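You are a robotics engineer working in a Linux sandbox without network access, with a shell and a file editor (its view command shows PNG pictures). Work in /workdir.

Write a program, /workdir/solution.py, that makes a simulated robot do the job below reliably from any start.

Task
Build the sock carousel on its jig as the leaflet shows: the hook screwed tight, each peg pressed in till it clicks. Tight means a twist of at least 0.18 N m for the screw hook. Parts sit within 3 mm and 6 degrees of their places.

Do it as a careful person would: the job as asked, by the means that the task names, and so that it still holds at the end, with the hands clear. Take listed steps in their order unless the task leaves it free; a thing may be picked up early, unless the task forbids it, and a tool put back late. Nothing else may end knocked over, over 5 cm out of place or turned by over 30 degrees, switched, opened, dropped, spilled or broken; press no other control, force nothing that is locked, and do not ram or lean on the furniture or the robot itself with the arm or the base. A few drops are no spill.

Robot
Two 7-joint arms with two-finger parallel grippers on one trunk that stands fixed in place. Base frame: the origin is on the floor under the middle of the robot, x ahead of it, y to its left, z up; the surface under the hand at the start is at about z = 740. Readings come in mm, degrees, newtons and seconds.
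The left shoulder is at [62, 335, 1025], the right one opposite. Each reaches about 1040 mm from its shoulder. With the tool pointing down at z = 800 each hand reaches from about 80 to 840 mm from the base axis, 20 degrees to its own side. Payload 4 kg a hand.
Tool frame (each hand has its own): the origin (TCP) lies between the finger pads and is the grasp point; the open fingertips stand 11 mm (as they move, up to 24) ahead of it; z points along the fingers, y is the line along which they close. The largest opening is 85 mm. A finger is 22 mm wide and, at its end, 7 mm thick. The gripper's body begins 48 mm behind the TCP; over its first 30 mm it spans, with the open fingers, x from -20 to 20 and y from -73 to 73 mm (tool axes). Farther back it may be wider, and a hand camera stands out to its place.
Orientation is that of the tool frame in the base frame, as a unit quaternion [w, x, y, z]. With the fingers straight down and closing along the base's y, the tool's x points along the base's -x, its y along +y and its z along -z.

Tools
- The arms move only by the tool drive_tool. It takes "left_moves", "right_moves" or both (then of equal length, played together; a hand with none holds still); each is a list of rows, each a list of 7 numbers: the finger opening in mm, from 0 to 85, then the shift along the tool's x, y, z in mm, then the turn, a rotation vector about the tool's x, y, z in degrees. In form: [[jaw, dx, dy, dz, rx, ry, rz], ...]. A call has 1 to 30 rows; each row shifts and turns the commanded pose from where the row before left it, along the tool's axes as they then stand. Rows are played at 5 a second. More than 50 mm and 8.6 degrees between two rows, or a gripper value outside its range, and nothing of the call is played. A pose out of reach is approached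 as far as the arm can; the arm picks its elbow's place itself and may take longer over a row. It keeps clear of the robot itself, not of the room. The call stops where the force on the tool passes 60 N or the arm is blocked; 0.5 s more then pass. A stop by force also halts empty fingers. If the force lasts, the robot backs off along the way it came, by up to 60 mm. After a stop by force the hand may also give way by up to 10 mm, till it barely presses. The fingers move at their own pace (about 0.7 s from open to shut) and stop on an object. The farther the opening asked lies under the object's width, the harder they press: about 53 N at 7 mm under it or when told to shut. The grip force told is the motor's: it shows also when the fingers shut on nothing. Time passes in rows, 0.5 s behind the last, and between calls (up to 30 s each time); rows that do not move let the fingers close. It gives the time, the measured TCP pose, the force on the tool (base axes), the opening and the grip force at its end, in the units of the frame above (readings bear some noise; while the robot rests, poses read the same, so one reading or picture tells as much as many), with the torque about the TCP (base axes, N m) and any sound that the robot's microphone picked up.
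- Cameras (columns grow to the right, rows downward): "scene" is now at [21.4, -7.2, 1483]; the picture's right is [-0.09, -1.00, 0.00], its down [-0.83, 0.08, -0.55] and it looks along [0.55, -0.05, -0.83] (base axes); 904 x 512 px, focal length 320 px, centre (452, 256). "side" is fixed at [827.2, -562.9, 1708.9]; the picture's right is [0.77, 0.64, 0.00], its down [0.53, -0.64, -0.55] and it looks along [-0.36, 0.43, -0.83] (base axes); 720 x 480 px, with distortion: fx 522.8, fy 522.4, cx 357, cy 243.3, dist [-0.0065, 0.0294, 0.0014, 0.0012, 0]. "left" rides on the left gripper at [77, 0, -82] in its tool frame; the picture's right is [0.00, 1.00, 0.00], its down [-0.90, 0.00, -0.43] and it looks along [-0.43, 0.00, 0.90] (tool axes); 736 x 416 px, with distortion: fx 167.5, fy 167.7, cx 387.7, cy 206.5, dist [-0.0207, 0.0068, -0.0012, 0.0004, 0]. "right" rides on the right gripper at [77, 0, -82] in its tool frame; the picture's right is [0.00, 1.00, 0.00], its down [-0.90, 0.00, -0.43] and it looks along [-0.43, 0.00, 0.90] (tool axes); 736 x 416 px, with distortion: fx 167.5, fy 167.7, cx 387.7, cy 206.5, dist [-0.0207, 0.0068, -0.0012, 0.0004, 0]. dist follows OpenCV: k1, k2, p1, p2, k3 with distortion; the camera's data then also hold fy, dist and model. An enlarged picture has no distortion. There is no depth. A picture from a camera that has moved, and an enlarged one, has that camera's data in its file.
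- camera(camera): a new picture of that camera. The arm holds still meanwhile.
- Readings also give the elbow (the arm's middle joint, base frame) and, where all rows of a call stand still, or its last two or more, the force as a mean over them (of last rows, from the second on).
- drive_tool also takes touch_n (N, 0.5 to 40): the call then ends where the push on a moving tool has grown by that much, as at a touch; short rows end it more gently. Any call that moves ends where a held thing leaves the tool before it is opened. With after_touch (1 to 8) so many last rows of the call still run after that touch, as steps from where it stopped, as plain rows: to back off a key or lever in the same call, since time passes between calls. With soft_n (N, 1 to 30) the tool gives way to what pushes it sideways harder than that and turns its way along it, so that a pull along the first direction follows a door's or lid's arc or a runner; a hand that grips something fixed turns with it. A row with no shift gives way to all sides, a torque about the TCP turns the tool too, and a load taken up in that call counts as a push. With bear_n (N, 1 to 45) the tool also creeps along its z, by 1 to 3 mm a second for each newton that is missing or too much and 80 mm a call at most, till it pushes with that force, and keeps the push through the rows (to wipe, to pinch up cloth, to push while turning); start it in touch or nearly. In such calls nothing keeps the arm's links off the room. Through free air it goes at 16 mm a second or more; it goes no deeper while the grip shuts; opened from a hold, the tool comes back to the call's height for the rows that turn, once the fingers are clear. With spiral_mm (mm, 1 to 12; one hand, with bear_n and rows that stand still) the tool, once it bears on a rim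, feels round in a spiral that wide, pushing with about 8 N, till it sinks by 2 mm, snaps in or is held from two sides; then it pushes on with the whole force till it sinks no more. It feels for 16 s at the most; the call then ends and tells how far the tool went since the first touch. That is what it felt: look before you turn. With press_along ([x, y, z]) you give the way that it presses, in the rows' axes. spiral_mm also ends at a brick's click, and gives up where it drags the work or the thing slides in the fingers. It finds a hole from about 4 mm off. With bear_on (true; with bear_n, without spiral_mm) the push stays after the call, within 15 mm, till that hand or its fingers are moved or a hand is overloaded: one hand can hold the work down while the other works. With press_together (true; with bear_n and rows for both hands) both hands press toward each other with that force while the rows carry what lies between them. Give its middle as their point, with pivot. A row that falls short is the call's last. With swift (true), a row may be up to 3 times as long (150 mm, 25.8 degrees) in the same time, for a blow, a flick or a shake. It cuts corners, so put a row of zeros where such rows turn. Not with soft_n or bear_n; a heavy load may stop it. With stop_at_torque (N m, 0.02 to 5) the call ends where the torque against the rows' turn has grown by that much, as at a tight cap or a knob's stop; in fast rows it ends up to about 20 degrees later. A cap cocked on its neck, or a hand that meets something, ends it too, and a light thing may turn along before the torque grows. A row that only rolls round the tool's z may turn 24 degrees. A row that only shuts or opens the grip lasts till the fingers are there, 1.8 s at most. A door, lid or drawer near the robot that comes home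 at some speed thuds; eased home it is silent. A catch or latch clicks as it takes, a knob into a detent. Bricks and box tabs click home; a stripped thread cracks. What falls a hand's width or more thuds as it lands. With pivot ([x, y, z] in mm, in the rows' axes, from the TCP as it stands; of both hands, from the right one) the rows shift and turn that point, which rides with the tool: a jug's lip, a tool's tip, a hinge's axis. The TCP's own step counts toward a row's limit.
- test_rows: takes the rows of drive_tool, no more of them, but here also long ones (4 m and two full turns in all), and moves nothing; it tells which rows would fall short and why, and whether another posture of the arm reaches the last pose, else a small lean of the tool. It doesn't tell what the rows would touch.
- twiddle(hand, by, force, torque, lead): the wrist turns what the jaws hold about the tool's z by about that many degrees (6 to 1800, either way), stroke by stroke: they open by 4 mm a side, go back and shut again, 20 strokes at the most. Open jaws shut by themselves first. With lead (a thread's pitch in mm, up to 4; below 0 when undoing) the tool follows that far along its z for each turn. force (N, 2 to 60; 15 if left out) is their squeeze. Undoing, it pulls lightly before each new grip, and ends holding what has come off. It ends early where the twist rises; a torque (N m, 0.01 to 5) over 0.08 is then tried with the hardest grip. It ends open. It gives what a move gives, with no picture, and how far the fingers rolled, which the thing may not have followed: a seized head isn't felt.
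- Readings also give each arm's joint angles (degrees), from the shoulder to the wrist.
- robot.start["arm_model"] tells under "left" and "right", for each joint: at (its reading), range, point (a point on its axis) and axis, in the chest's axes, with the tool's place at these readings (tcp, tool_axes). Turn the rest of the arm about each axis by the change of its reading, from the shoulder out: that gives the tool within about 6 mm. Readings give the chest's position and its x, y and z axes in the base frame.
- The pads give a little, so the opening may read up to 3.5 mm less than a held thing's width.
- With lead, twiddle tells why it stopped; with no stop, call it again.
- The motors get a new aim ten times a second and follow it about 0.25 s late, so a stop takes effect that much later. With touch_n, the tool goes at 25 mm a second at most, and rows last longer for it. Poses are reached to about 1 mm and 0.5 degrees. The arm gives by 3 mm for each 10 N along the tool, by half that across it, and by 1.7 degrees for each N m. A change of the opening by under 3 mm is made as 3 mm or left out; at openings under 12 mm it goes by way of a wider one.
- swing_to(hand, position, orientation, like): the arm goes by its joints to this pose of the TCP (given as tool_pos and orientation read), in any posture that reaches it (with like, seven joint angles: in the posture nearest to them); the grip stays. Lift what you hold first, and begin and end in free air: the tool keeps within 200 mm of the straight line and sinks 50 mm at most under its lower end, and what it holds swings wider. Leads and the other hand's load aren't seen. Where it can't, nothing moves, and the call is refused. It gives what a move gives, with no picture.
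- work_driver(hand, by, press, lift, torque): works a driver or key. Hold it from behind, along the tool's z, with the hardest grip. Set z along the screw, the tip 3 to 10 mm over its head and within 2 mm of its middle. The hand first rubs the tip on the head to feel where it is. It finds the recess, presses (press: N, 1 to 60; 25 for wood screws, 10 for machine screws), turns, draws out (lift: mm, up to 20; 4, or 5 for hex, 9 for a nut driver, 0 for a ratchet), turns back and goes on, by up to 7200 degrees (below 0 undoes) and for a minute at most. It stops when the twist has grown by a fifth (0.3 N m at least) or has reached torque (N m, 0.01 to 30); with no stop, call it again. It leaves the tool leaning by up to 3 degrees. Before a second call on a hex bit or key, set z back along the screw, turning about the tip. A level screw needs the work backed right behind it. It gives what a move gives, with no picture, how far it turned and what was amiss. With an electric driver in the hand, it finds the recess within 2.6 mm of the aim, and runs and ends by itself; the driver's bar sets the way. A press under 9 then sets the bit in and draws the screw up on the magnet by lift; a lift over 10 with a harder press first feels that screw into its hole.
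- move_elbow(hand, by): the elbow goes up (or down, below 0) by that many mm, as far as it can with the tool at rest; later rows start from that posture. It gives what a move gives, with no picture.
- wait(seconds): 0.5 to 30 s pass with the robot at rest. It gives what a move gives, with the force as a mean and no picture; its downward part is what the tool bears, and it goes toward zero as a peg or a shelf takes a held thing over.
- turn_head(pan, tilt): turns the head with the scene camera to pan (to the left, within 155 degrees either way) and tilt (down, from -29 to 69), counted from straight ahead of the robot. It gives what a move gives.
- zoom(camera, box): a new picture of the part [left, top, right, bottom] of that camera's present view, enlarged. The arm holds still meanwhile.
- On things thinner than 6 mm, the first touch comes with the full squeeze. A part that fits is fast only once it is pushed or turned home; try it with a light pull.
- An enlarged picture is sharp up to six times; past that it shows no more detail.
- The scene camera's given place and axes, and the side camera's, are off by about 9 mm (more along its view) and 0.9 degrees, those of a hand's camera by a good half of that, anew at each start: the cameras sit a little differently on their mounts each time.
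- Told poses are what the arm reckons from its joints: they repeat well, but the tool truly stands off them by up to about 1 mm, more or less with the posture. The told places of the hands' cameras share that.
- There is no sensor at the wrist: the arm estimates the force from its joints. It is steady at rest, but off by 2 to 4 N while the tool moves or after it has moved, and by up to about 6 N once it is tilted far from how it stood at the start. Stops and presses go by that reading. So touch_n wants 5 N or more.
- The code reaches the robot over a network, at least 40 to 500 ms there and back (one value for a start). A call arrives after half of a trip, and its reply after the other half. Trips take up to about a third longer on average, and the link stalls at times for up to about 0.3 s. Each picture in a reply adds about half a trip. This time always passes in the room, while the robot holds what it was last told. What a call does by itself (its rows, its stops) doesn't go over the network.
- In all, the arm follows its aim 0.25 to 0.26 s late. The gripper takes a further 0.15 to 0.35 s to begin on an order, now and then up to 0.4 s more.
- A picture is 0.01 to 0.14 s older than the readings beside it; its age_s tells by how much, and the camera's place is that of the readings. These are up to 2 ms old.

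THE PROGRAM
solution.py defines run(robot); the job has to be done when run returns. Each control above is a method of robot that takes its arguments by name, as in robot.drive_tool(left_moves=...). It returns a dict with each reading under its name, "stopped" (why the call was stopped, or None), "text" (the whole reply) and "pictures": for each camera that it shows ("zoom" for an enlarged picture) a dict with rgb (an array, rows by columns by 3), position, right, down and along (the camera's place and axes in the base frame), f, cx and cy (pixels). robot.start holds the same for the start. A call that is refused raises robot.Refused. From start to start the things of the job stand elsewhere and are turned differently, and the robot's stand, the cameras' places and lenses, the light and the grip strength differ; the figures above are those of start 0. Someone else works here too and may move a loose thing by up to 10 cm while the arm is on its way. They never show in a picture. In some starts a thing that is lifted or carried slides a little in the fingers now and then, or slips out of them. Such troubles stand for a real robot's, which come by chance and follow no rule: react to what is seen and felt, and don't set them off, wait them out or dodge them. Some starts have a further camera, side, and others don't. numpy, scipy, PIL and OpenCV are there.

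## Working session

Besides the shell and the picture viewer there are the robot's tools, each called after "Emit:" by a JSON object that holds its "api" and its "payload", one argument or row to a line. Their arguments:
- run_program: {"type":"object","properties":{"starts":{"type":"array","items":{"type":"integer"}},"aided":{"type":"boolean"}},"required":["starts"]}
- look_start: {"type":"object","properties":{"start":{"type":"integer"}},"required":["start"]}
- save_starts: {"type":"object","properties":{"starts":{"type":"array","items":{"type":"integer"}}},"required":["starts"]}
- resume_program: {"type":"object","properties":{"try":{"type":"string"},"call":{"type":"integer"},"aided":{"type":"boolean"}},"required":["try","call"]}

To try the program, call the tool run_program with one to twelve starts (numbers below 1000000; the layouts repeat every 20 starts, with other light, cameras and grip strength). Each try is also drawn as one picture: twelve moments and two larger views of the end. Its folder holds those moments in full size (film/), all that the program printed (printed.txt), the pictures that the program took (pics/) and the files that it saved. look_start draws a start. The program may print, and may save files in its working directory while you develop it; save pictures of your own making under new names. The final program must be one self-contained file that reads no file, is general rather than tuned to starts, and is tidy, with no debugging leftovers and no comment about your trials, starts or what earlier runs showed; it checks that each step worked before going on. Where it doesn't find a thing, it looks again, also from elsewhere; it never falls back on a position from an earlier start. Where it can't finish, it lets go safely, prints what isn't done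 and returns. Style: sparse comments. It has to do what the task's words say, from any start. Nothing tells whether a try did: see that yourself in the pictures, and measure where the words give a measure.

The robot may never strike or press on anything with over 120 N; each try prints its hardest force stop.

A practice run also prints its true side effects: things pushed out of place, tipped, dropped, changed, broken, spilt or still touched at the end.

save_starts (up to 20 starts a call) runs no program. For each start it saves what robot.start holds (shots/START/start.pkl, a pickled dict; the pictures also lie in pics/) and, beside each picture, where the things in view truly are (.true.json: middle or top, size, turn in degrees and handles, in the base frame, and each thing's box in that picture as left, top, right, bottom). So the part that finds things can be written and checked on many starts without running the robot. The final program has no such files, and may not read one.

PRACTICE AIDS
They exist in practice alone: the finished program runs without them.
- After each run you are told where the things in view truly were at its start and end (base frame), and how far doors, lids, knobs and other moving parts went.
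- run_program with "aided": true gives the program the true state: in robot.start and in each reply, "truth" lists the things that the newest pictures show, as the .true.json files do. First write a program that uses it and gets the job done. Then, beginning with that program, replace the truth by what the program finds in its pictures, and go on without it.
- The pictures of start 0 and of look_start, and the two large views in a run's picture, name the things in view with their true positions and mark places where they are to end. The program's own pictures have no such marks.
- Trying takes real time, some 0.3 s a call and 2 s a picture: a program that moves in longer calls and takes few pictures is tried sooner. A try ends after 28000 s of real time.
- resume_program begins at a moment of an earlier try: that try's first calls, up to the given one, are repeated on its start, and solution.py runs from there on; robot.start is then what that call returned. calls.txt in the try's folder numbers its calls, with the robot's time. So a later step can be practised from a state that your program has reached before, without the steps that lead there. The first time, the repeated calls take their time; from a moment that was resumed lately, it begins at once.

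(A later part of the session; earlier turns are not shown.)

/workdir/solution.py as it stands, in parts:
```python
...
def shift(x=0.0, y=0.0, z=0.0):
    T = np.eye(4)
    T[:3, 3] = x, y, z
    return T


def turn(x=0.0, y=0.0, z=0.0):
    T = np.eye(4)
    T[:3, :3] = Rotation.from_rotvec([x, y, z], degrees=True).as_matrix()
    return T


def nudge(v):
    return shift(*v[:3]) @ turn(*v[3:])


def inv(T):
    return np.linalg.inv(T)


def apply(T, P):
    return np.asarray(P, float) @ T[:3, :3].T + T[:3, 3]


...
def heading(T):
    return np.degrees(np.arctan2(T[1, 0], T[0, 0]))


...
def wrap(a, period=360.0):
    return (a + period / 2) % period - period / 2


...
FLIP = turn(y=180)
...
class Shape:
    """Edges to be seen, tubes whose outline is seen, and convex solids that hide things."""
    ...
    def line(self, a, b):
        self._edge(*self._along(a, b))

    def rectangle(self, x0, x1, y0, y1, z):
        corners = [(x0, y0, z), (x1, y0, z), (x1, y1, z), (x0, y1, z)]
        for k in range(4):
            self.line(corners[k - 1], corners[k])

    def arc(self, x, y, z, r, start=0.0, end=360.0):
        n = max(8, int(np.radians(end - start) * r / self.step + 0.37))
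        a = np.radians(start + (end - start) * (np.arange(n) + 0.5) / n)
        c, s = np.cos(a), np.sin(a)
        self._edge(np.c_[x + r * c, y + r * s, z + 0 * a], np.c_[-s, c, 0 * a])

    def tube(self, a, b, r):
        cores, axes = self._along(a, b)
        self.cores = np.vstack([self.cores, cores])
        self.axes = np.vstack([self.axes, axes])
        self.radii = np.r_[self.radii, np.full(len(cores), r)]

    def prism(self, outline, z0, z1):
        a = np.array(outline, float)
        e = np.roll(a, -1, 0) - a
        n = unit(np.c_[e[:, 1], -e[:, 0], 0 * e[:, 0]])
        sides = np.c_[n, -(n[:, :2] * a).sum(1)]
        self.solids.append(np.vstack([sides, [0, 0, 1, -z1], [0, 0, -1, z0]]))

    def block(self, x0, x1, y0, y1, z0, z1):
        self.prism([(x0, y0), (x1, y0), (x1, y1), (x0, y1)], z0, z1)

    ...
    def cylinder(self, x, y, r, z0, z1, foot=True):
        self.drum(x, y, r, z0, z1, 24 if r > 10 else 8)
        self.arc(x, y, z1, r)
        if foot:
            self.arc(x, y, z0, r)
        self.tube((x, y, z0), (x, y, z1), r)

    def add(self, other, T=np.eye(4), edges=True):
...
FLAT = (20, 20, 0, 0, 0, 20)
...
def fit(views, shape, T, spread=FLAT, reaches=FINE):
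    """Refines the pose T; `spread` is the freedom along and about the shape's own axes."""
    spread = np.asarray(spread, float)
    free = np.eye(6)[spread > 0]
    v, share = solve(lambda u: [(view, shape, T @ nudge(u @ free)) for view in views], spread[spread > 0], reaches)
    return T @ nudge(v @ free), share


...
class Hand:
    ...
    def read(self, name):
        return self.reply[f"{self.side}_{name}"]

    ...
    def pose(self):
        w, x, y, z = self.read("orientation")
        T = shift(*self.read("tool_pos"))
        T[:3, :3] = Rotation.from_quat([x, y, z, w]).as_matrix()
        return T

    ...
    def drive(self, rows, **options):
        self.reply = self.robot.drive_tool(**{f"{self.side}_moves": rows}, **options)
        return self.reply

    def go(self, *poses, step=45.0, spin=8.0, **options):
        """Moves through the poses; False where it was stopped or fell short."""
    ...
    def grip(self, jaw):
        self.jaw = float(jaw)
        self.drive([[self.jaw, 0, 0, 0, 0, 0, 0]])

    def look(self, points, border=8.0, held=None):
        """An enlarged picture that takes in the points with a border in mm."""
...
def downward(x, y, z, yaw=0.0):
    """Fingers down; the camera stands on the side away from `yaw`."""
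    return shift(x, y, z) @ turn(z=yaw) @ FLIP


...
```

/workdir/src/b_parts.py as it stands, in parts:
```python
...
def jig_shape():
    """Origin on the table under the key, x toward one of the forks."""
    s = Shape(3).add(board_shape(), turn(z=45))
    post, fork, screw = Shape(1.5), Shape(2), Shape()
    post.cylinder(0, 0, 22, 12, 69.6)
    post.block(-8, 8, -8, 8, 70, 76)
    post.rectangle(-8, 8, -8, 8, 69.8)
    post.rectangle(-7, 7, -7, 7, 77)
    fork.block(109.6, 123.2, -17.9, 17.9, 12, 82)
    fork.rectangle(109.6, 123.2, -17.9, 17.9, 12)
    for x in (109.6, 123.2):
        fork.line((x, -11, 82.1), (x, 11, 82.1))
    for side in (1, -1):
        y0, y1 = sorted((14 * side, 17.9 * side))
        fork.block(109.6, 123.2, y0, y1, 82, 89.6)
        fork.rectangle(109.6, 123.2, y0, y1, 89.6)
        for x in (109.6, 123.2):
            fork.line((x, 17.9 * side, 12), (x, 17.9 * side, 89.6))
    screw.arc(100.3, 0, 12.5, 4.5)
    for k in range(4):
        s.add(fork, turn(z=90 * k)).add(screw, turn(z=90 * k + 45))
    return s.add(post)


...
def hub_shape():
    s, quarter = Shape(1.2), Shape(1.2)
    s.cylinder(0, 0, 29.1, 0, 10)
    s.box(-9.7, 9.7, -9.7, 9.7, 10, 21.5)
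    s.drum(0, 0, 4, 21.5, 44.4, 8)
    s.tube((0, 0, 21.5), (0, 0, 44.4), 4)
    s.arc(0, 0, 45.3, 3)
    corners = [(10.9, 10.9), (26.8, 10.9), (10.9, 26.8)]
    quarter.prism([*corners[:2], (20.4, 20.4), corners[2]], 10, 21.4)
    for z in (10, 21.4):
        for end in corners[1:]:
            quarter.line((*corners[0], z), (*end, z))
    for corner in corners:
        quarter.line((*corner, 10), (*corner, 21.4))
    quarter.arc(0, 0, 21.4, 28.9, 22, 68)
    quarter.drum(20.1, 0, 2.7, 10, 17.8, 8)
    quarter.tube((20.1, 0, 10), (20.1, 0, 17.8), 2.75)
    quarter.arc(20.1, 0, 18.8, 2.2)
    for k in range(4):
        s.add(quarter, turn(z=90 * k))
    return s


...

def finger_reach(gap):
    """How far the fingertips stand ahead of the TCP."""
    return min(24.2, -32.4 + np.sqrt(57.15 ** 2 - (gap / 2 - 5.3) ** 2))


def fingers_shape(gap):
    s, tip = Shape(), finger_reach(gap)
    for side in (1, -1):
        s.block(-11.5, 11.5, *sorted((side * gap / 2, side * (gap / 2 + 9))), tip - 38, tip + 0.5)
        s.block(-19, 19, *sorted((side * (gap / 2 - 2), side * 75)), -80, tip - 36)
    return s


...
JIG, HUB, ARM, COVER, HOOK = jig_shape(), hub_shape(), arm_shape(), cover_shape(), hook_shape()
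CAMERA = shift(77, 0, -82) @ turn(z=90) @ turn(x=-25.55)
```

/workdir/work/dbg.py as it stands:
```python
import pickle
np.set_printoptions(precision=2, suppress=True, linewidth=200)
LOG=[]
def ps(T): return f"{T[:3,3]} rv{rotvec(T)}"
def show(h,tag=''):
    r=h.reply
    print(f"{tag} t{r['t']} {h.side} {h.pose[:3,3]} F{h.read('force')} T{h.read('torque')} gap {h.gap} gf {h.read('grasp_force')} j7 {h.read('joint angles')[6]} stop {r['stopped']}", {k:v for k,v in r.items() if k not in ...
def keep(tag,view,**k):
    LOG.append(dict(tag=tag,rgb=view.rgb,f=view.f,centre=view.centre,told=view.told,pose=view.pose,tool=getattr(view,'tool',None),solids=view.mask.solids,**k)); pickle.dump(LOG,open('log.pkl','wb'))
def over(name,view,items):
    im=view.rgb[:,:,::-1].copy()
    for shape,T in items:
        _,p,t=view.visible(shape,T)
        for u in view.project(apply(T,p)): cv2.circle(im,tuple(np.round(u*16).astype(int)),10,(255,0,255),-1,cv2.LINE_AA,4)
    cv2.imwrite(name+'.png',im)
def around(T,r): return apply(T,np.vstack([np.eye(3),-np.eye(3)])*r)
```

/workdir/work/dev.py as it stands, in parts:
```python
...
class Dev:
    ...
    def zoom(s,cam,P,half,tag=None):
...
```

View /workdir/work/a.png

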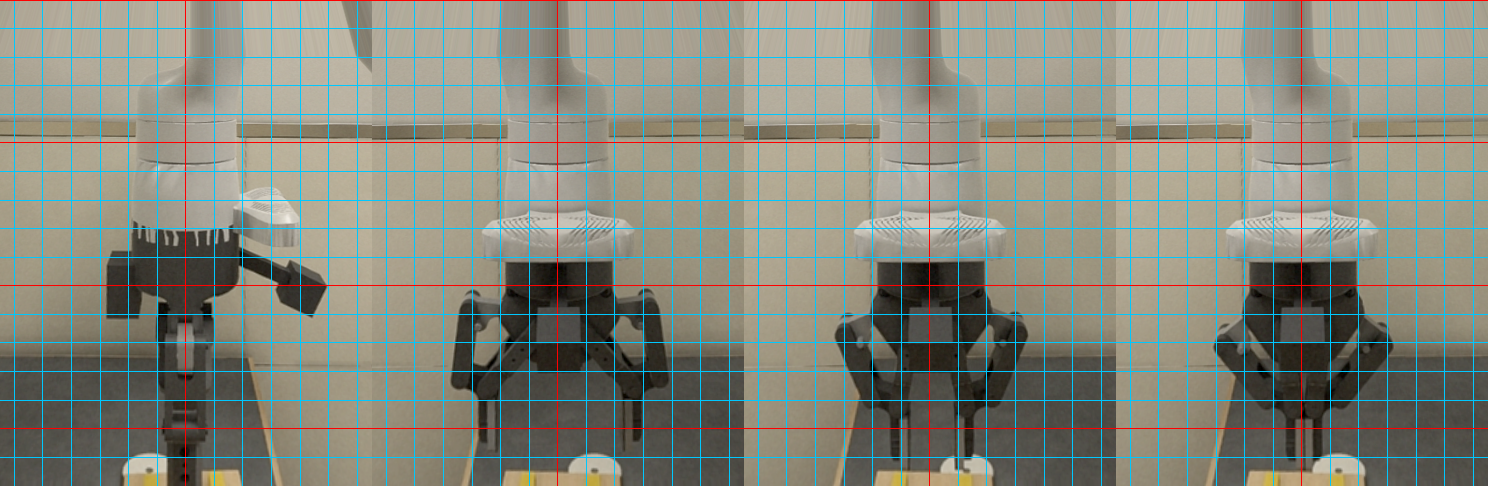

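```bash
cd /workdir; python3 - <<'E'
s=open('src/b_parts.py').read()
s=s.replace('''def finger_reach(gap):''','''def peg_head_shape():
    """Origin under the head, x along it; its edges are rounded."""
    s, r = Shape(1.0), 1.8
    x, y, z0, z1 = 14 - r, 7 - r, r, 14 - r
    s.block(-14, 14, -y, y, z0, z1)
    s.block(-x, x, -7, 7, z0, z1)
    s.block(-x, x, -y, y, 0, 14)
    s.block(-13.3, 13.3, -6.3, 6.3, 0.7, 13.3)
    for a in (1, -1):
        for z in (z0, z1):
            s.tube((-x, a * y, z), (x, a * y, z), r)
            s.tube((a * x, -y, z), (a * x, y, z), r)
        for b in (1, -1):
            s.tube((a * x, b * y, z0), (a * x, b * y, z1), r)
    return s


def peg_shape():
    s = peg_head_shape()
    s.block(-9.4, 9.4, -4.4, 4.4, -12, 0)
    outline = [(9.7, -14), (5.3, -52), (3.8, -59.6)]
    legs = Shape()
    legs.prism([(-9.7, -14), (-3.8, -59.6), (3.8, -59.6), (9.7, -14)], -4.4, 4.4)
    s.add(legs, turn(x=90))
    s.rectangle(-3.8, 3.8, -4.4, 4.4, -59.6)
    for a in (1, -1):
        for y in (4.4, -4.4):
            s.line((9.4 * a, y, 0), (9.4 * a, y, -12))
            for (x0, z0), (x1, z1) in zip(outline, outline[1:]):
                s.line((a * x0, y, z0), (a * x1, y, z1))
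    return s


def finger_reach(gap):''')
s=s.replace("CAMERA = shift","HEAD, PEG = peg_head_shape(), peg_shape()\nCAMERA = shift")
open('src/b_parts.py','w').write(s)
E
cat > work/e5a.py <<'E'
def setup(robot):
    if not robot.start.get('pictures') or 'left' not in robot.start['pictures'] or 'right' not in robot.start['pictures']:
        robot.start['pictures']={h:robot.camera(camera=h)['pictures'][h] for h in('left','right')}
    L,R=Hand(robot,'left'),Hand(robot,'right')
    L.mount=nudge([-1.85,-3.45,-7.48,.05,-.29,.58]); R.mount=nudge([-3.5,1.02,-3.76,-.18,-.25,-.13])
    R.jig=shift(515.5-2.12,54-4.21,740-1.06)@turn(0.03,-.17,-.13)@turn(z=-45)
    L.jig=shift(515.5-1.02,54-3.2,740.4)@turn(0.04,-.22,-.21)@turn(z=-45)
    return L,R
def trav(h,T,z=960):
    A=h.aim.copy(); A[2,3]=max(A[2,3],z); B=T.copy(); B[2,3]=max(B[2,3],z)
    d=wrap(heading(B@FLIP)-heading(A@FLIP)); s=-1 if h.side=='left' else 1; sh=np.array([60,-330*s])
    az=lambda X:np.degrees(np.arctan2(X[1,3]-sh[1],X[0,3]-sh[0]))
    j=h.read('joint angles')[6]+s*(d-(az(B)-az(A)))
    d-=s*360*round(j/360)
    M=shift(*(A[:3,3]+B[:3,3])/2)@turn(z=d/2)@shift(*-A[:3,3])@A
    ok=h.go(A,M,B,T)
    if not ok: show(h,'TRAV')
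def pts(shape,T): return apply(T,np.vstack([shape.points,shape.cores]))
def inhand(h,shape,rel,name,sp=(3,1,3,1,4,2)):
    v=h.look(pts(shape,h.pose@rel)); T,s=fit([v],shape,v.tool@rel,sp,(2,1.5,1,.7,.5,.5)); d=inv(rel)@inv(v.tool)@T; print(name,'inhand',ps(d),round(s,2)); over(name,v,[(shape,T)]); keep(name,v,T=T)
    return inv(v.tool)@T,v
def pick(h,shape,T,G,jaw,name,sp=FLAT,lift=100):
    h.jaw=jaw; trav(h,shift(z=60)@T@G,900)
    v=h.look(pts(shape,T)); T,s=fit([v],shape,T,sp,(4,3,2,1.5,1,.7,.5)); print(name,ps(T),round(s,2)); keep(name+'_lie',v,T=T)
    h.go(T@G,step=8,touch_n=8); h.grip(0); show(h,'grasp'); h.go(shift(z=lift)@h.aim,step=15)
    return inv(G)
def servo(h,want,tol=.35):
    for k in range(5):
        e=want[:3,3]-h.pose[:3,3]
        if np.hypot(*e[:2])<tol: break
        T=shift(e[0]*(1 if k else .5),e[1]*(1 if k else .5),0)@h.aim
        h.go(shift(0,3,4)@T,shift(z=2)@T,T,step=1.7)
    print('   servo',k,e)
def place(h,shape,rel,goal,entry,name,jaw,others):
    trav(h,shift(z=entry+14)@goal@inv(rel))
    rel,v=inhand(h,shape,rel,name)
    D=goal@inv(v.tool@rel); want=D@h.pose
    h.go(shift(z=entry+2)@D@h.aim,step=4); servo(h,shift(z=entry+2)@want)
    h.go(shift(z=-entry-5)@h.aim,step=1.5,touch_n=8); print('miss',h.pose[:3,3]-want[:3,3]); show(h)
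    if jaw:
        h.grip(jaw); h.go(shift(z=40)@h.aim,step=15)
        v=h.look(pts(shape,goal)); v.mask.add(others,edges=False); T,s=fit([v],shape,goal,(3,3,3,2,2,2)); print(name,'seated',ps(inv(goal)@T),round(s,2)); over(name+'_in',v,[(shape,T)]); keep(name+'_in',v,T=T)
    return rel,want
E
cat > work/e5.py <<'E'
def run(robot):
    L,R=setup(robot)
    L.go(downward(400,400,1000,90))
    rel=pick(R,HUB,shift(621.4,-120.7,740)@turn(z=48.2-90),downward(0,0,3+finger_reach(58),45),80,'hub')
    place(R,HUB,rel,R.jig@shift(z=70.5),7,'hub',75,Shape())
    trav(R,downward(400,-400,1000,-90))
    v=None
    for k,(x,y,a) in enumerate([(403,220,57),(657,194,-67),(517,270,-108),(725,437,-78)]):
        T=shift(x,y,740.5)@turn(z=a)
        rel=pick(L,ARM,T,downward(-8,0,2.5+finger_reach(20),0 if k else 180),40,f'arm{k}')
        place(L,ARM,rel,L.jig@turn(z=90*k)@shift(86.1,0,80.5),12,f'arm{k}',34,Shape().add(HUB,L.jig@shift(z=70.5)))
    trav(L,downward(400,400,1000,90))
    rel=pick(R,COVER,shift(486.6,-458.1,740.4),downward(0,0,2+finger_reach(58),0),80,'cover',(20,20,0,0,0,0))
    place(R,COVER,rel,R.jig@turn(z=45)@shift(z=93),24,'cover',72,Shape())
    trav(R,downward(400,-400,1000,-90))
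E
cat src/[a-y]_*.py work/dbg.py work/e5a.py work/e5.py > solution.py
```

```text
(no output)
```

Emit:
{"api": "run_program", "payload": {
  "starts": [0],
  "aided": true
}}

```text
start 0: the program ran to its end; ended at 191 s after 82 calls; force stops 0; side effects: none; picture: runs/012_start0/film.png
truly, at the start (base frame, mm): carousel hub middle [621.0, -120.0, 763.0], turned 48.0 degrees; carousel arm middle [403.0, 220.0, 746.0], turned 57.0 degrees; carousel arm middle [657.0, 194.0, 746.0], turned -67.0 degrees; carousel arm middle [517.0, 270.0, 746.0], turned -108.0 degrees; carousel arm middle [725.0, 437.0, 746.0], turned -78.0 degrees; hub cover middle [487.0, -458.0, 745.0], turned 24.0 degrees; red hanging peg middle [410.0, -183.0, 787.0], turned -87.0 degrees; yellow hanging peg middle [473.0, -229.0, 787.0], turned -87.0 degrees; red hanging peg middle [475.0, -279.0, 787.0], turned -87.0 degrees; yellow hanging peg middle [419.0, -333.0, 787.0], turned -87.0 degrees; red hanging peg middle [413.0, -233.0, 787.0], turned -87.0 degrees; yellow hanging peg middle [470.0, -179.0, 787.0], turned -87.0 degrees; red hanging peg middle [416.0, -283.0, 787.0], turned -87.0 degrees; yellow hanging peg middle [478.0, -329.0, 787.0], turned -87.0 degrees; screw hook middle [581.0, -246.0, 751.0], turned 168.0 degrees; peg rest middle [444.0, -256.0, 775.0], turned -87.0 degrees
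truly, at the end (base frame, mm): carousel hub middle [513.0, 50.0, 833.0], turned 45.0 degrees; carousel arm middle [574.0, -11.0, 828.0], turned -45.0 degrees; carousel arm middle [575.0, 111.0, 828.0], turned 45.0 degrees; carousel arm middle [452.0, 112.0, 828.0], turned 135.0 degrees; carousel arm middle [452.0, -11.0, 828.0], turned -135.0 degrees; hub cover middle [514.0, 50.0, 839.0], turned 24.0 degrees; red hanging peg middle [410.0, -183.0, 787.0], turned -87.0 degrees; yellow hanging peg middle [473.0, -229.0, 787.0], turned -87.0 degrees; red hanging peg middle [475.0, -279.0, 787.0], turned -87.0 degrees; yellow hanging peg middle [419.0, -333.0, 787.0], turned -87.0 degrees; red hanging peg middle [413.0, -233.0, 787.0], turned -87.0 degrees; yellow hanging peg middle [470.0, -179.0, 787.0], turned -87.0 degrees; red hanging peg middle [416.0, -283.0, 787.0], turned -87.0 degrees; yellow hanging peg middle [478.0, -329.0, 787.0], turned -87.0 degrees; screw hook middle [581.0, -246.0, 751.0], turned 168.0 degrees; peg rest middle [444.0, -256.0, 775.0], turned -87.0 degrees
.66]
 t90.6 left [569.4 105.5 849.8] F[0.3, 1.5, -1.1] T[-0.25, 0.09, 0.18] gap 20.0 gf 52.9 j7 94.6 stop stopped in row 12 (left hand): the force on the tool changed by as much as was asked; the commanded pose now lies on the row's line, as far along as the tool got {'stopped in row 12 (left hand)': "the force on the tool changed by as much as was asked; the commanded pose now lies on the row's line, as far along as the tool got"}
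arm1 seated [ 0.53 -0.28  2.2 ] rv[0.05 0.1  0.21] 0.92
arm2 [518.14 270.53 740.5 ] rv[  -0.     -0.   -108.16] 0.96
grasp t105.5 left [522.4 278.2 767.3] F[-1.1, 0.8, -3.0] T[-0.11, -0.24, 0.18] gap 20.0 gf 52.7 j7 -59.7 stop None {}
arm2 inhand [ 0.8  -0.02  0.71] rv[-0.05  0.08 -0.56] 0.94
   servo 2 [-0.02  0.23 -0.27]
miss [ 0.22 -0.23  2.47]
 t122.6 left [459.7 105.3 849.4] F[0.9, 0.5, -0.3] T[-0.08, 0.13, 0.15] gap 20.0 gf 52.7 j7 13.1 stop stopped in row 12 (left hand): the force on the tool changed by as much as was asked; the commanded pose now lies on the row's line, as far along as the tool got {'stopped in row 12 (left hand)': "the force on the tool changed by as much as was asked; the commanded pose now lies on the row's line, as far along as the tool got"}
arm2 seated [ 0.18 -0.37  1.79] rv[ 0.03 -0.23 -0.22] 0.96
arm3 [725.8  437.86 740.5 ] rv[  0.   0. -78.] 0.91
grasp t136.5 left [721.6 446.9 768.7] F[0.4, 1.1, -2.3] T[-0.16, 0.18, 0.28] gap 20.0 gf 52.7 j7 -79.8 stop None {}
arm3 inhand [ 1.96  0.01 -0.6 ] rv[-0.    0.12 -0.3 ] 0.93
   servo 1 [0.06 0.06 0.84]
miss [ 0.44 -0.16  2.56]
 t150.4 left [460.1  -3.5 850.8] F[1.6, 0.8, -1.5] T[-0.12, 0.16, 0.22] gap 20.0 gf 52.6 j7 -74.1 stop stopped in row 12 (left hand): the force on the tool changed by as much as was asked; the commanded pose now lies on the row's line, as far along as the tool got {'stopped in row 12 (left hand)': "the force on the tool changed by as much as was asked; the commanded pose now lies on the row's line, as far along as the tool got"}
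arm3 seated [-0.06  0.27  2.34] rv[-0.08  0.09 -0.13] 0.99
cover [ 485.8  -458.28  740.4 ] rv[0. 0. 0.] 0.99
grasp t170.1 right [ 486.4 -457.5  763. ] F[0.7, -0.8, 1.0] T[0.31, 0.18, 0.04] gap 57.7 gf 52.6 j7 140.6 stop None {}
cover inhand [-0.22  0.07 -0.14] rv[ 0.18 -0.32  0.  ] 0.98
   servo 0 [-0.16 -0.2   0.42]
miss [0.26 0.2  2.08]
 t183.0 right [513.7  50.2 857.2] F[-0.9, -1.4, 7.2] T[0.09, 0.15, 0.31] gap 57.7 gf 52.7 j7 108.8 stop None {}
cover seated [0.37 0.14 1.79] rv[ 0.   -0.03 -0.  ] 0.98
```

```bash
cd /workdir; sed 's/{.*//' runs/012_start0/printed.txt | cut -c1-170; tail -2 runs/012_start0/calls.txt
```

```text
hub [ 621.27 -120.34  740.  ] rv[  0.     0.   -41.75] 0.9
grasp t12.9 right [ 621.5 -121.1  762.4] F[-0.2, 0.9, 0.1] T[-0.13, 0.01, 0.1] gap 58.0 gf 53.0 j7 127.7 stop None 
hub inhand [-0.18 -0.07  2.17] rv[ 0.17 -0.26 -0.11] 0.87
   servo 0 [ 0.11 -0.14  0.19]
miss [-0.11 -0.26  1.41]
 t23.0 right [512.9  50.2 832.7] F[0.3, 0.7, 1.4] T[-0.08, 0.14, -0.01] gap 58.0 gf 52.2 j7 106.9 stop stopped in row 8 (right hand): the force on the tool changed by as 
hub seated [-0.66  0.26  1.08] rv[0.08 0.07 0.17] 0.92
arm0 [404.5  219.86 740.5 ] rv[ 0.    0.   56.45] 0.9
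grasp t41.5 left [399.9 212.4 767.8] F[2.9, 0.7, -1.1] T[-0.18, 0.4, 0.19] gap 20.0 gf 53.1 j7 -63.6 stop None 
arm0 inhand [ 0.74 -0.01  0.43] rv[-0.02 -0.15 -0.13] 0.99
   servo 2 [ 0.23 -0.09  1.  ]
miss [ 0.17 -0.11  1.2 ]
 t58.9 left [569.1  -5.4 849.9] F[0.5, 1.2, -0.1] T[-0.26, 0.09, 0.17] gap 20.0 gf 52.5 j7 6.9 stop stopped in row 12 (left hand): the force on the tool changed by as muc
arm0 seated [ 1.54 -0.29  2.34] rv[-0.15 -0.28  0.06] 0.91
arm1 [657.74 195.23 740.5 ] rv[  0.     0.   -67.06] 0.92
grasp t74.1 left [653.8 202.6 767.9] F[0.9, 1.4, -0.9] T[-0.21, 0.11, 0.28] gap 20.0 gf 53.5 j7 -109.1 stop None 
arm1 inhand [-0.04  0.09  0.29] rv[0.01 0.31 0.06] 0.94
   servo 0 [-0.22 -0.03  0.44]
miss [-0.08  0.73  1.66]
 t90.6 left [569.4 105.5 849.8] F[0.3, 1.5, -1.1] T[-0.25, 0.09, 0.18] gap 20.0 gf 52.9 j7 94.6 stop stopped in row 12 (left hand): the force on the tool changed by as mu
arm1 seated [ 0.53 -0.28  2.2 ] rv[0.05 0.1  0.21] 0.92
arm2 [518.14 270.53 740.5 ] rv[  -0.     -0.   -108.16] 0.96
grasp t105.5 left [522.4 278.2 767.3] F[-1.1, 0.8, -3.0] T[-0.11, -0.24, 0.18] gap 20.0 gf 52.7 j7 -59.7 stop None 
arm2 inhand [ 0.8  -0.02  0.71] rv[-0.05  0.08 -0.56] 0.94
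   servo 2 [-0.02  0.23 -0.27]
miss [ 0.22 -0.23  2.47]
 t122.6 left [459.7 105.3 849.4] F[0.9, 0.5, -0.3] T[-0.08, 0.13, 0.15] gap 20.0 gf 52.7 j7 13.1 stop stopped in row 12 (left hand): the force on the tool changed by as m
arm2 seated [ 0.18 -0.37  1.79] rv[ 0.03 -0.23 -0.22] 0.96
arm3 [725.8  437.86 740.5 ] rv[  0.   0. -78.] 0.91
grasp t136.5 left [721.6 446.9 768.7] F[0.4, 1.1, -2.3] T[-0.16, 0.18, 0.28] gap 20.0 gf 52.7 j7 -79.8 stop None 
arm3 inhand [ 1.96  0.01 -0.6 ] rv[-0.    0.12 -0.3 ] 0.93
   servo 1 [0.06 0.06 0.84]
miss [ 0.44 -0.16  2.56]
 t150.4 left [460.1  -3.5 850.8] F[1.6, 0.8, -1.5] T[-0.12, 0.16, 0.22] gap 20.0 gf 52.6 j7 -74.1 stop stopped in row 12 (left hand): the force on the tool changed by as 
arm3 seated [-0.06  0.27  2.34] rv[-0.08  0.09 -0.13] 0.99
cover [ 485.8  -458.28  740.4 ] rv[0. 0. 0.] 0.99
grasp t170.1 right [ 486.4 -457.5  763. ] F[0.7, -0.8, 1.0] T[0.31, 0.18, 0.04] gap 57.7 gf 52.6 j7 140.6 stop None 
cover inhand [-0.22  0.07 -0.14] rv[ 0.18 -0.32  0.  ] 0.98
   servo 0 [-0.16 -0.2   0.42]
miss [0.26 0.2  2.08]
 t183.0 right [513.7  50.2 857.2] F[-0.9, -1.4, 7.2] T[0.09, 0.15, 0.31] gap 57.7 gf 52.7 j7 108.8 stop None 
cover seated [0.37 0.14 1.79] rv[ 0.   -0.03 -0.  ] 0.98
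81 186.6 s zoom
82 190.6 s drive_tool
```

```bash
cd /workdir; python3 - <<'E'
s=open('src/b_parts.py').read()
s=s.replace('''    for k in range(4):
        s.add(quarter, turn(z=90 * k))
    return s
''','''    for k in range(4):
        s.add(quarter, turn(z=90 * k))
    return Shape().add(s, shift(z=2))
''').replace("s.cylinder(0, 0, 29.1, 0, 10)","s.cylinder(0, 0, 29.1, -2, 10, foot=False)\n    s.arc(0, 0, 0, 29.1)")
open('src/b_parts.py','w').write(s)
E
cat > work/e6.py <<'E'
def run(robot):
    L,R=setup(robot); L.jaw=34
    H=shift(571.6,-286.75,754.4)@turn(-1.93,120.94,105.92)
    c=apply(H,[0,0,9]); ax=H[:3,2]
    G=inv(H)@downward(c[0],c[1],743.5+finger_reach(28),np.degrees(np.arctan2(-ax[1],-ax[0])))
    rel=pick(R,HOOK,H,G,50,'hook',(10,10,10,3,3,10))
    rel,v=inhand(R,HOOK,rel,'hook1',(3,3,3,8,8,20))
    trav(R,downward(400,50,1000,-90),1000)
    R.go(shift(400,200,950)@turn(x=45)@turn(z=-90)@FLIP); show(R)
    rel,v=inhand(R,HOOK,rel,'hook2',(3,3,3,8,8,20))
    H=v.tool@rel
    B=min([shift(z=41+24.2)@turn(z=a)@FLIP for a in(0,180)],key=lambda B:(H@B)[0,0])
    L.jaw=30
    L.go(downward(400,400,1100,0),H@B@shift(z=-75)); show(L)
    v=L.look(pts(HOOK,H)); v.mask.add(fingers_shape(28),R.pose); H2,s=fit([v],HOOK,H,(2,2,2,.5,.5,.5),(3,2,1.5,1,.7,.5)); print('recv',ps(inv(H)@H2),s); over('hook3',v,[(HOOK,H2)])
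    L.go(H2@B,step=6,touch_n=8); show(L); L.grip(0); show(L); show(R)
    R.grip(50); R.go(R.aim@shift(z=-50),step=10); show(L)
    v=R.look(pts(HOOK,H)); v.mask.add(fingers_shape(7),L.pose); H3,s=fit([v],HOOK,H,(3,3,3,5,5,5),(3,2,1.5,1,.7,.5)); print('giver sees',ps(inv(H)@H3),s); over('hook4',v,[(HOOK,H3)])
    rel,v=inhand(L,HOOK,inv(B),'hook5',(3,1.5,3,3,4,3))
    R.go(downward(400,-100,1050,-90),downward(400,-400,1000,-90))
    L.go(downward(400,250,1000,0)); 
    top=L.jig@turn(z=45+180*(B[0,0]>0)+270)@shift(z=94.6)
    rel,want=place(L,HOOK,rel,top,23,'hook6',0,Shape())
    print(L.reply['text'])
    v=L.look(pts(HOOK,L.pose@rel),15); over('hook7',v,[])
    robot.zoom(camera='side',box=[385,165,470,230])
    for k in range(5):
        L.drive([[0,0,0,0,0,0,20]]*4,bear_n=8,stop_at_torque=.25); show(L,'turn'); print(L.pose[:3,3]-want[:3,3],heading(L.pose@FLIP))
    robot.zoom(camera='side',box=[385,165,470,230])
E
cat src/[a-y]_*.py work/dbg.py work/e5a.py work/e6.py > solution.py; sed -i "s/ stop {r\['stopped'\]}\", {k:v for k,v in r.items() if k not in h.robot.start/ stop {str(r['stopped'])[:110]}\", {k:v for k,v in r.items() if k not in h.robot.start and 'stopped' not in k/" work/dbg.py; cat src/[a-y]_*.py work/dbg.py work/e5a.py work/e6.py > solution.py
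```

```text
(no output)
```

Emit:
{"api": "resume_program", "payload": {
  "try": "runs/012_start0",
  "call": 82,
  "aided": true
}}

```text
start 0: the program ran to its end; ended at 261 s after 35 calls; force stops 1, the hardest at 61 N; side effects: pc hook is still touched; picture: runs/013_start0/film.png
truly, at the start (base frame, mm): carousel hub middle [621.0, -120.0, 763.0], turned 48.0 degrees; carousel arm middle [403.0, 220.0, 746.0], turned 57.0 degrees; carousel arm middle [657.0, 194.0, 746.0], turned -67.0 degrees; carousel arm middle [517.0, 270.0, 746.0], turned -108.0 degrees; carousel arm middle [725.0, 437.0, 746.0], turned -78.0 degrees; hub cover middle [487.0, -458.0, 745.0], turned 24.0 degrees; red hanging peg middle [410.0, -183.0, 787.0], turned -87.0 degrees; yellow hanging peg middle [473.0, -229.0, 787.0], turned -87.0 degrees; red hanging peg middle [475.0, -279.0, 787.0], turned -87.0 degrees; yellow hanging peg middle [419.0, -333.0, 787.0], turned -87.0 degrees; red hanging peg middle [413.0, -233.0, 787.0], turned -87.0 degrees; yellow hanging peg middle [470.0, -179.0, 787.0], turned -87.0 degrees; red hanging peg middle [416.0, -283.0, 787.0], turned -87.0 degrees; yellow hanging peg middle [478.0, -329.0, 787.0], turned -87.0 degrees; screw hook middle [581.0, -246.0, 751.0], turned 168.0 degrees; peg rest middle [444.0, -256.0, 775.0], turned -87.0 degrees
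truly, at the end (base frame, mm): carousel hub middle [513.0, 49.0, 833.0], turned 45.0 degrees; carousel arm middle [574.0, -11.0, 828.0], turned -45.0 degrees; carousel arm middle [574.0, 110.0, 828.0], turned 45.0 degrees; carousel arm middle [452.0, 111.0, 828.0], turned 134.0 degrees; carousel arm middle [452.0, -11.0, 828.0], turned -135.0 degrees; hub cover middle [513.0, 49.0, 840.0], turned 24.0 degrees; red hanging peg middle [410.0, -183.0, 787.0], turned -87.0 degrees; yellow hanging peg middle [473.0, -229.0, 787.0], turned -87.0 degrees; red hanging peg middle [475.0, -279.0, 787.0], turned -87.0 degrees; yellow hanging peg middle [419.0, -333.0, 787.0], turned -87.0 degrees; red hanging peg middle [413.0, -233.0, 787.0], turned -87.0 degrees; yellow hanging peg middle [470.0, -179.0, 787.0], turned -87.0 degrees; red hanging peg middle [416.0, -283.0, 787.0], turned -87.0 degrees; yellow hanging peg middle [478.0, -329.0, 787.0], turned -87.0 degrees; screw hook middle [512.0, 49.0, 892.0], turned 106.0 degrees; peg rest middle [444.0, -256.0, 775.0], turned -87.0 degrees
j7 157.9 stop None {}
giver sees [-0.   -1.18 -0.28] rv[-0.91  0.11 -0.65] 0.9692832764505119
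hook5 inhand [-0.48 -0.46  2.14] rv[-0.34  1.57  0.52] 0.83
hook6 inhand [0.34 0.25 1.05] rv[ 0.22  0.4  -0.46] 0.88
   servo 1 [-0.28 -0.03  0.45]
miss [ 0.58  0.03 23.45]
 t246.1 left [514.4  47.8 921.1] F[2.1, -0.8, -1.3] T[0.11, 0.27, 0.31] gap 6.8 gf 52.0 j7 -125.1 stop stopped in row 5 (left hand): the force on the tool changed by as much as was asked; the commanded pose now li {}
t: 246.1
left_tool_pos: [514.4, 47.8, 921.1]
left_orientation: [-0.012, 0.709, 0.705, 0.009]
left_force: [2.1, -0.8, -1.3]
left_torque: [0.11, 0.27, 0.31]
left_finger_gap: 6.8
left_grasp_force: 52.0
left_joint angles: [29.7, 37.4, -4.9, 77.0, 4.7, 66.9, -125.1]
left_elbow: [284.0, 207.8, 1359.1]
right_tool_pos: [400.7, -399.4, 1000.8]
right_orientation: [-0.002, 0.708, 0.706, -0.001]
right_force: [0.3, -0.3, 0.9]
right_torque: [-0.06, 0.2, 0.21]
right_finger_gap: 49.7
right_grasp_force: 0.1
right_joint angles: [-67.4, 26.0, -77.9, 104.4, 26.6, 72.0, 71.8]
right_elbow: [119.1, -499.0, 1406.1]
left joints allow a turn about the tool's z of: [340.0, -90.0]
chest position: [-0.1, -0.1, 1024.9]
chest axes: [[1.0, 0.0, 0.0], [0.0, 1.0, 0.0], [0.0, 0.0, 1.0]]
head pan, tilt: [-5.3, 56.4]
stopped in row 5 (left hand): the force on the tool changed by as much as was asked; the commanded pose now lies on the row's line, as far along as the tool got
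turn t249.8 left [514.9  48.  917. ] F[1.2, 0.9, 9.3] T[-0.11, 0.33, 0.15] gap 6.8 gf 52.2 j7 -54.9 stop None {}
[ 1.08  0.23 19.35] -169.90578157044908
turn t252.7 left [514.6  47.1 916.6] F[-0.6, -0.7, 7.3] T[-0.21, 0.44, 0.16] gap 6.8 gf 52.0 j7 15.9 stop None {}
[ 0.78 -0.67 18.95] 109.95604541644626
turn t255.5 left [513.7  47.5 916.5] F[-0.6, 0.3, 8.3] T[0.07, 0.33, 0.11] gap 6.8 gf 52.3 j7 87.3 stop None {}
[-0.12 -0.27 18.85] 30.124330223972464
turn t258.4 left [513.9  48.4 916.1] F[-1.7, 1.5, 6.4] T[0.28, 0.36, 0.2] gap 6.8 gf 52.2 j7 160.7 stop None {}
[ 0.08  0.63 18.45] -50.19813094420669
turn t260.0 left [513.1  48.9 914.6] F[0.9, 1.6, -1.6] T[-0.08, 0.14, 0.02] gap 6.8 gf 52.1 j7 176.7 stop stopped in row 2 (left hand): the force on the tool passed its limit at 61 N (the readings are from after the  {'left hand out of reach, approached as far as the arm can': 'row 2 (row 2: joint 6, 7 at its end (1 is at the shoulder); short by 0.0 mm and 12.0 degrees)', 'stops so far': '1, the hardest at 61 N'}
[-0.72  1.13 16.95] -74.4667903802036
```

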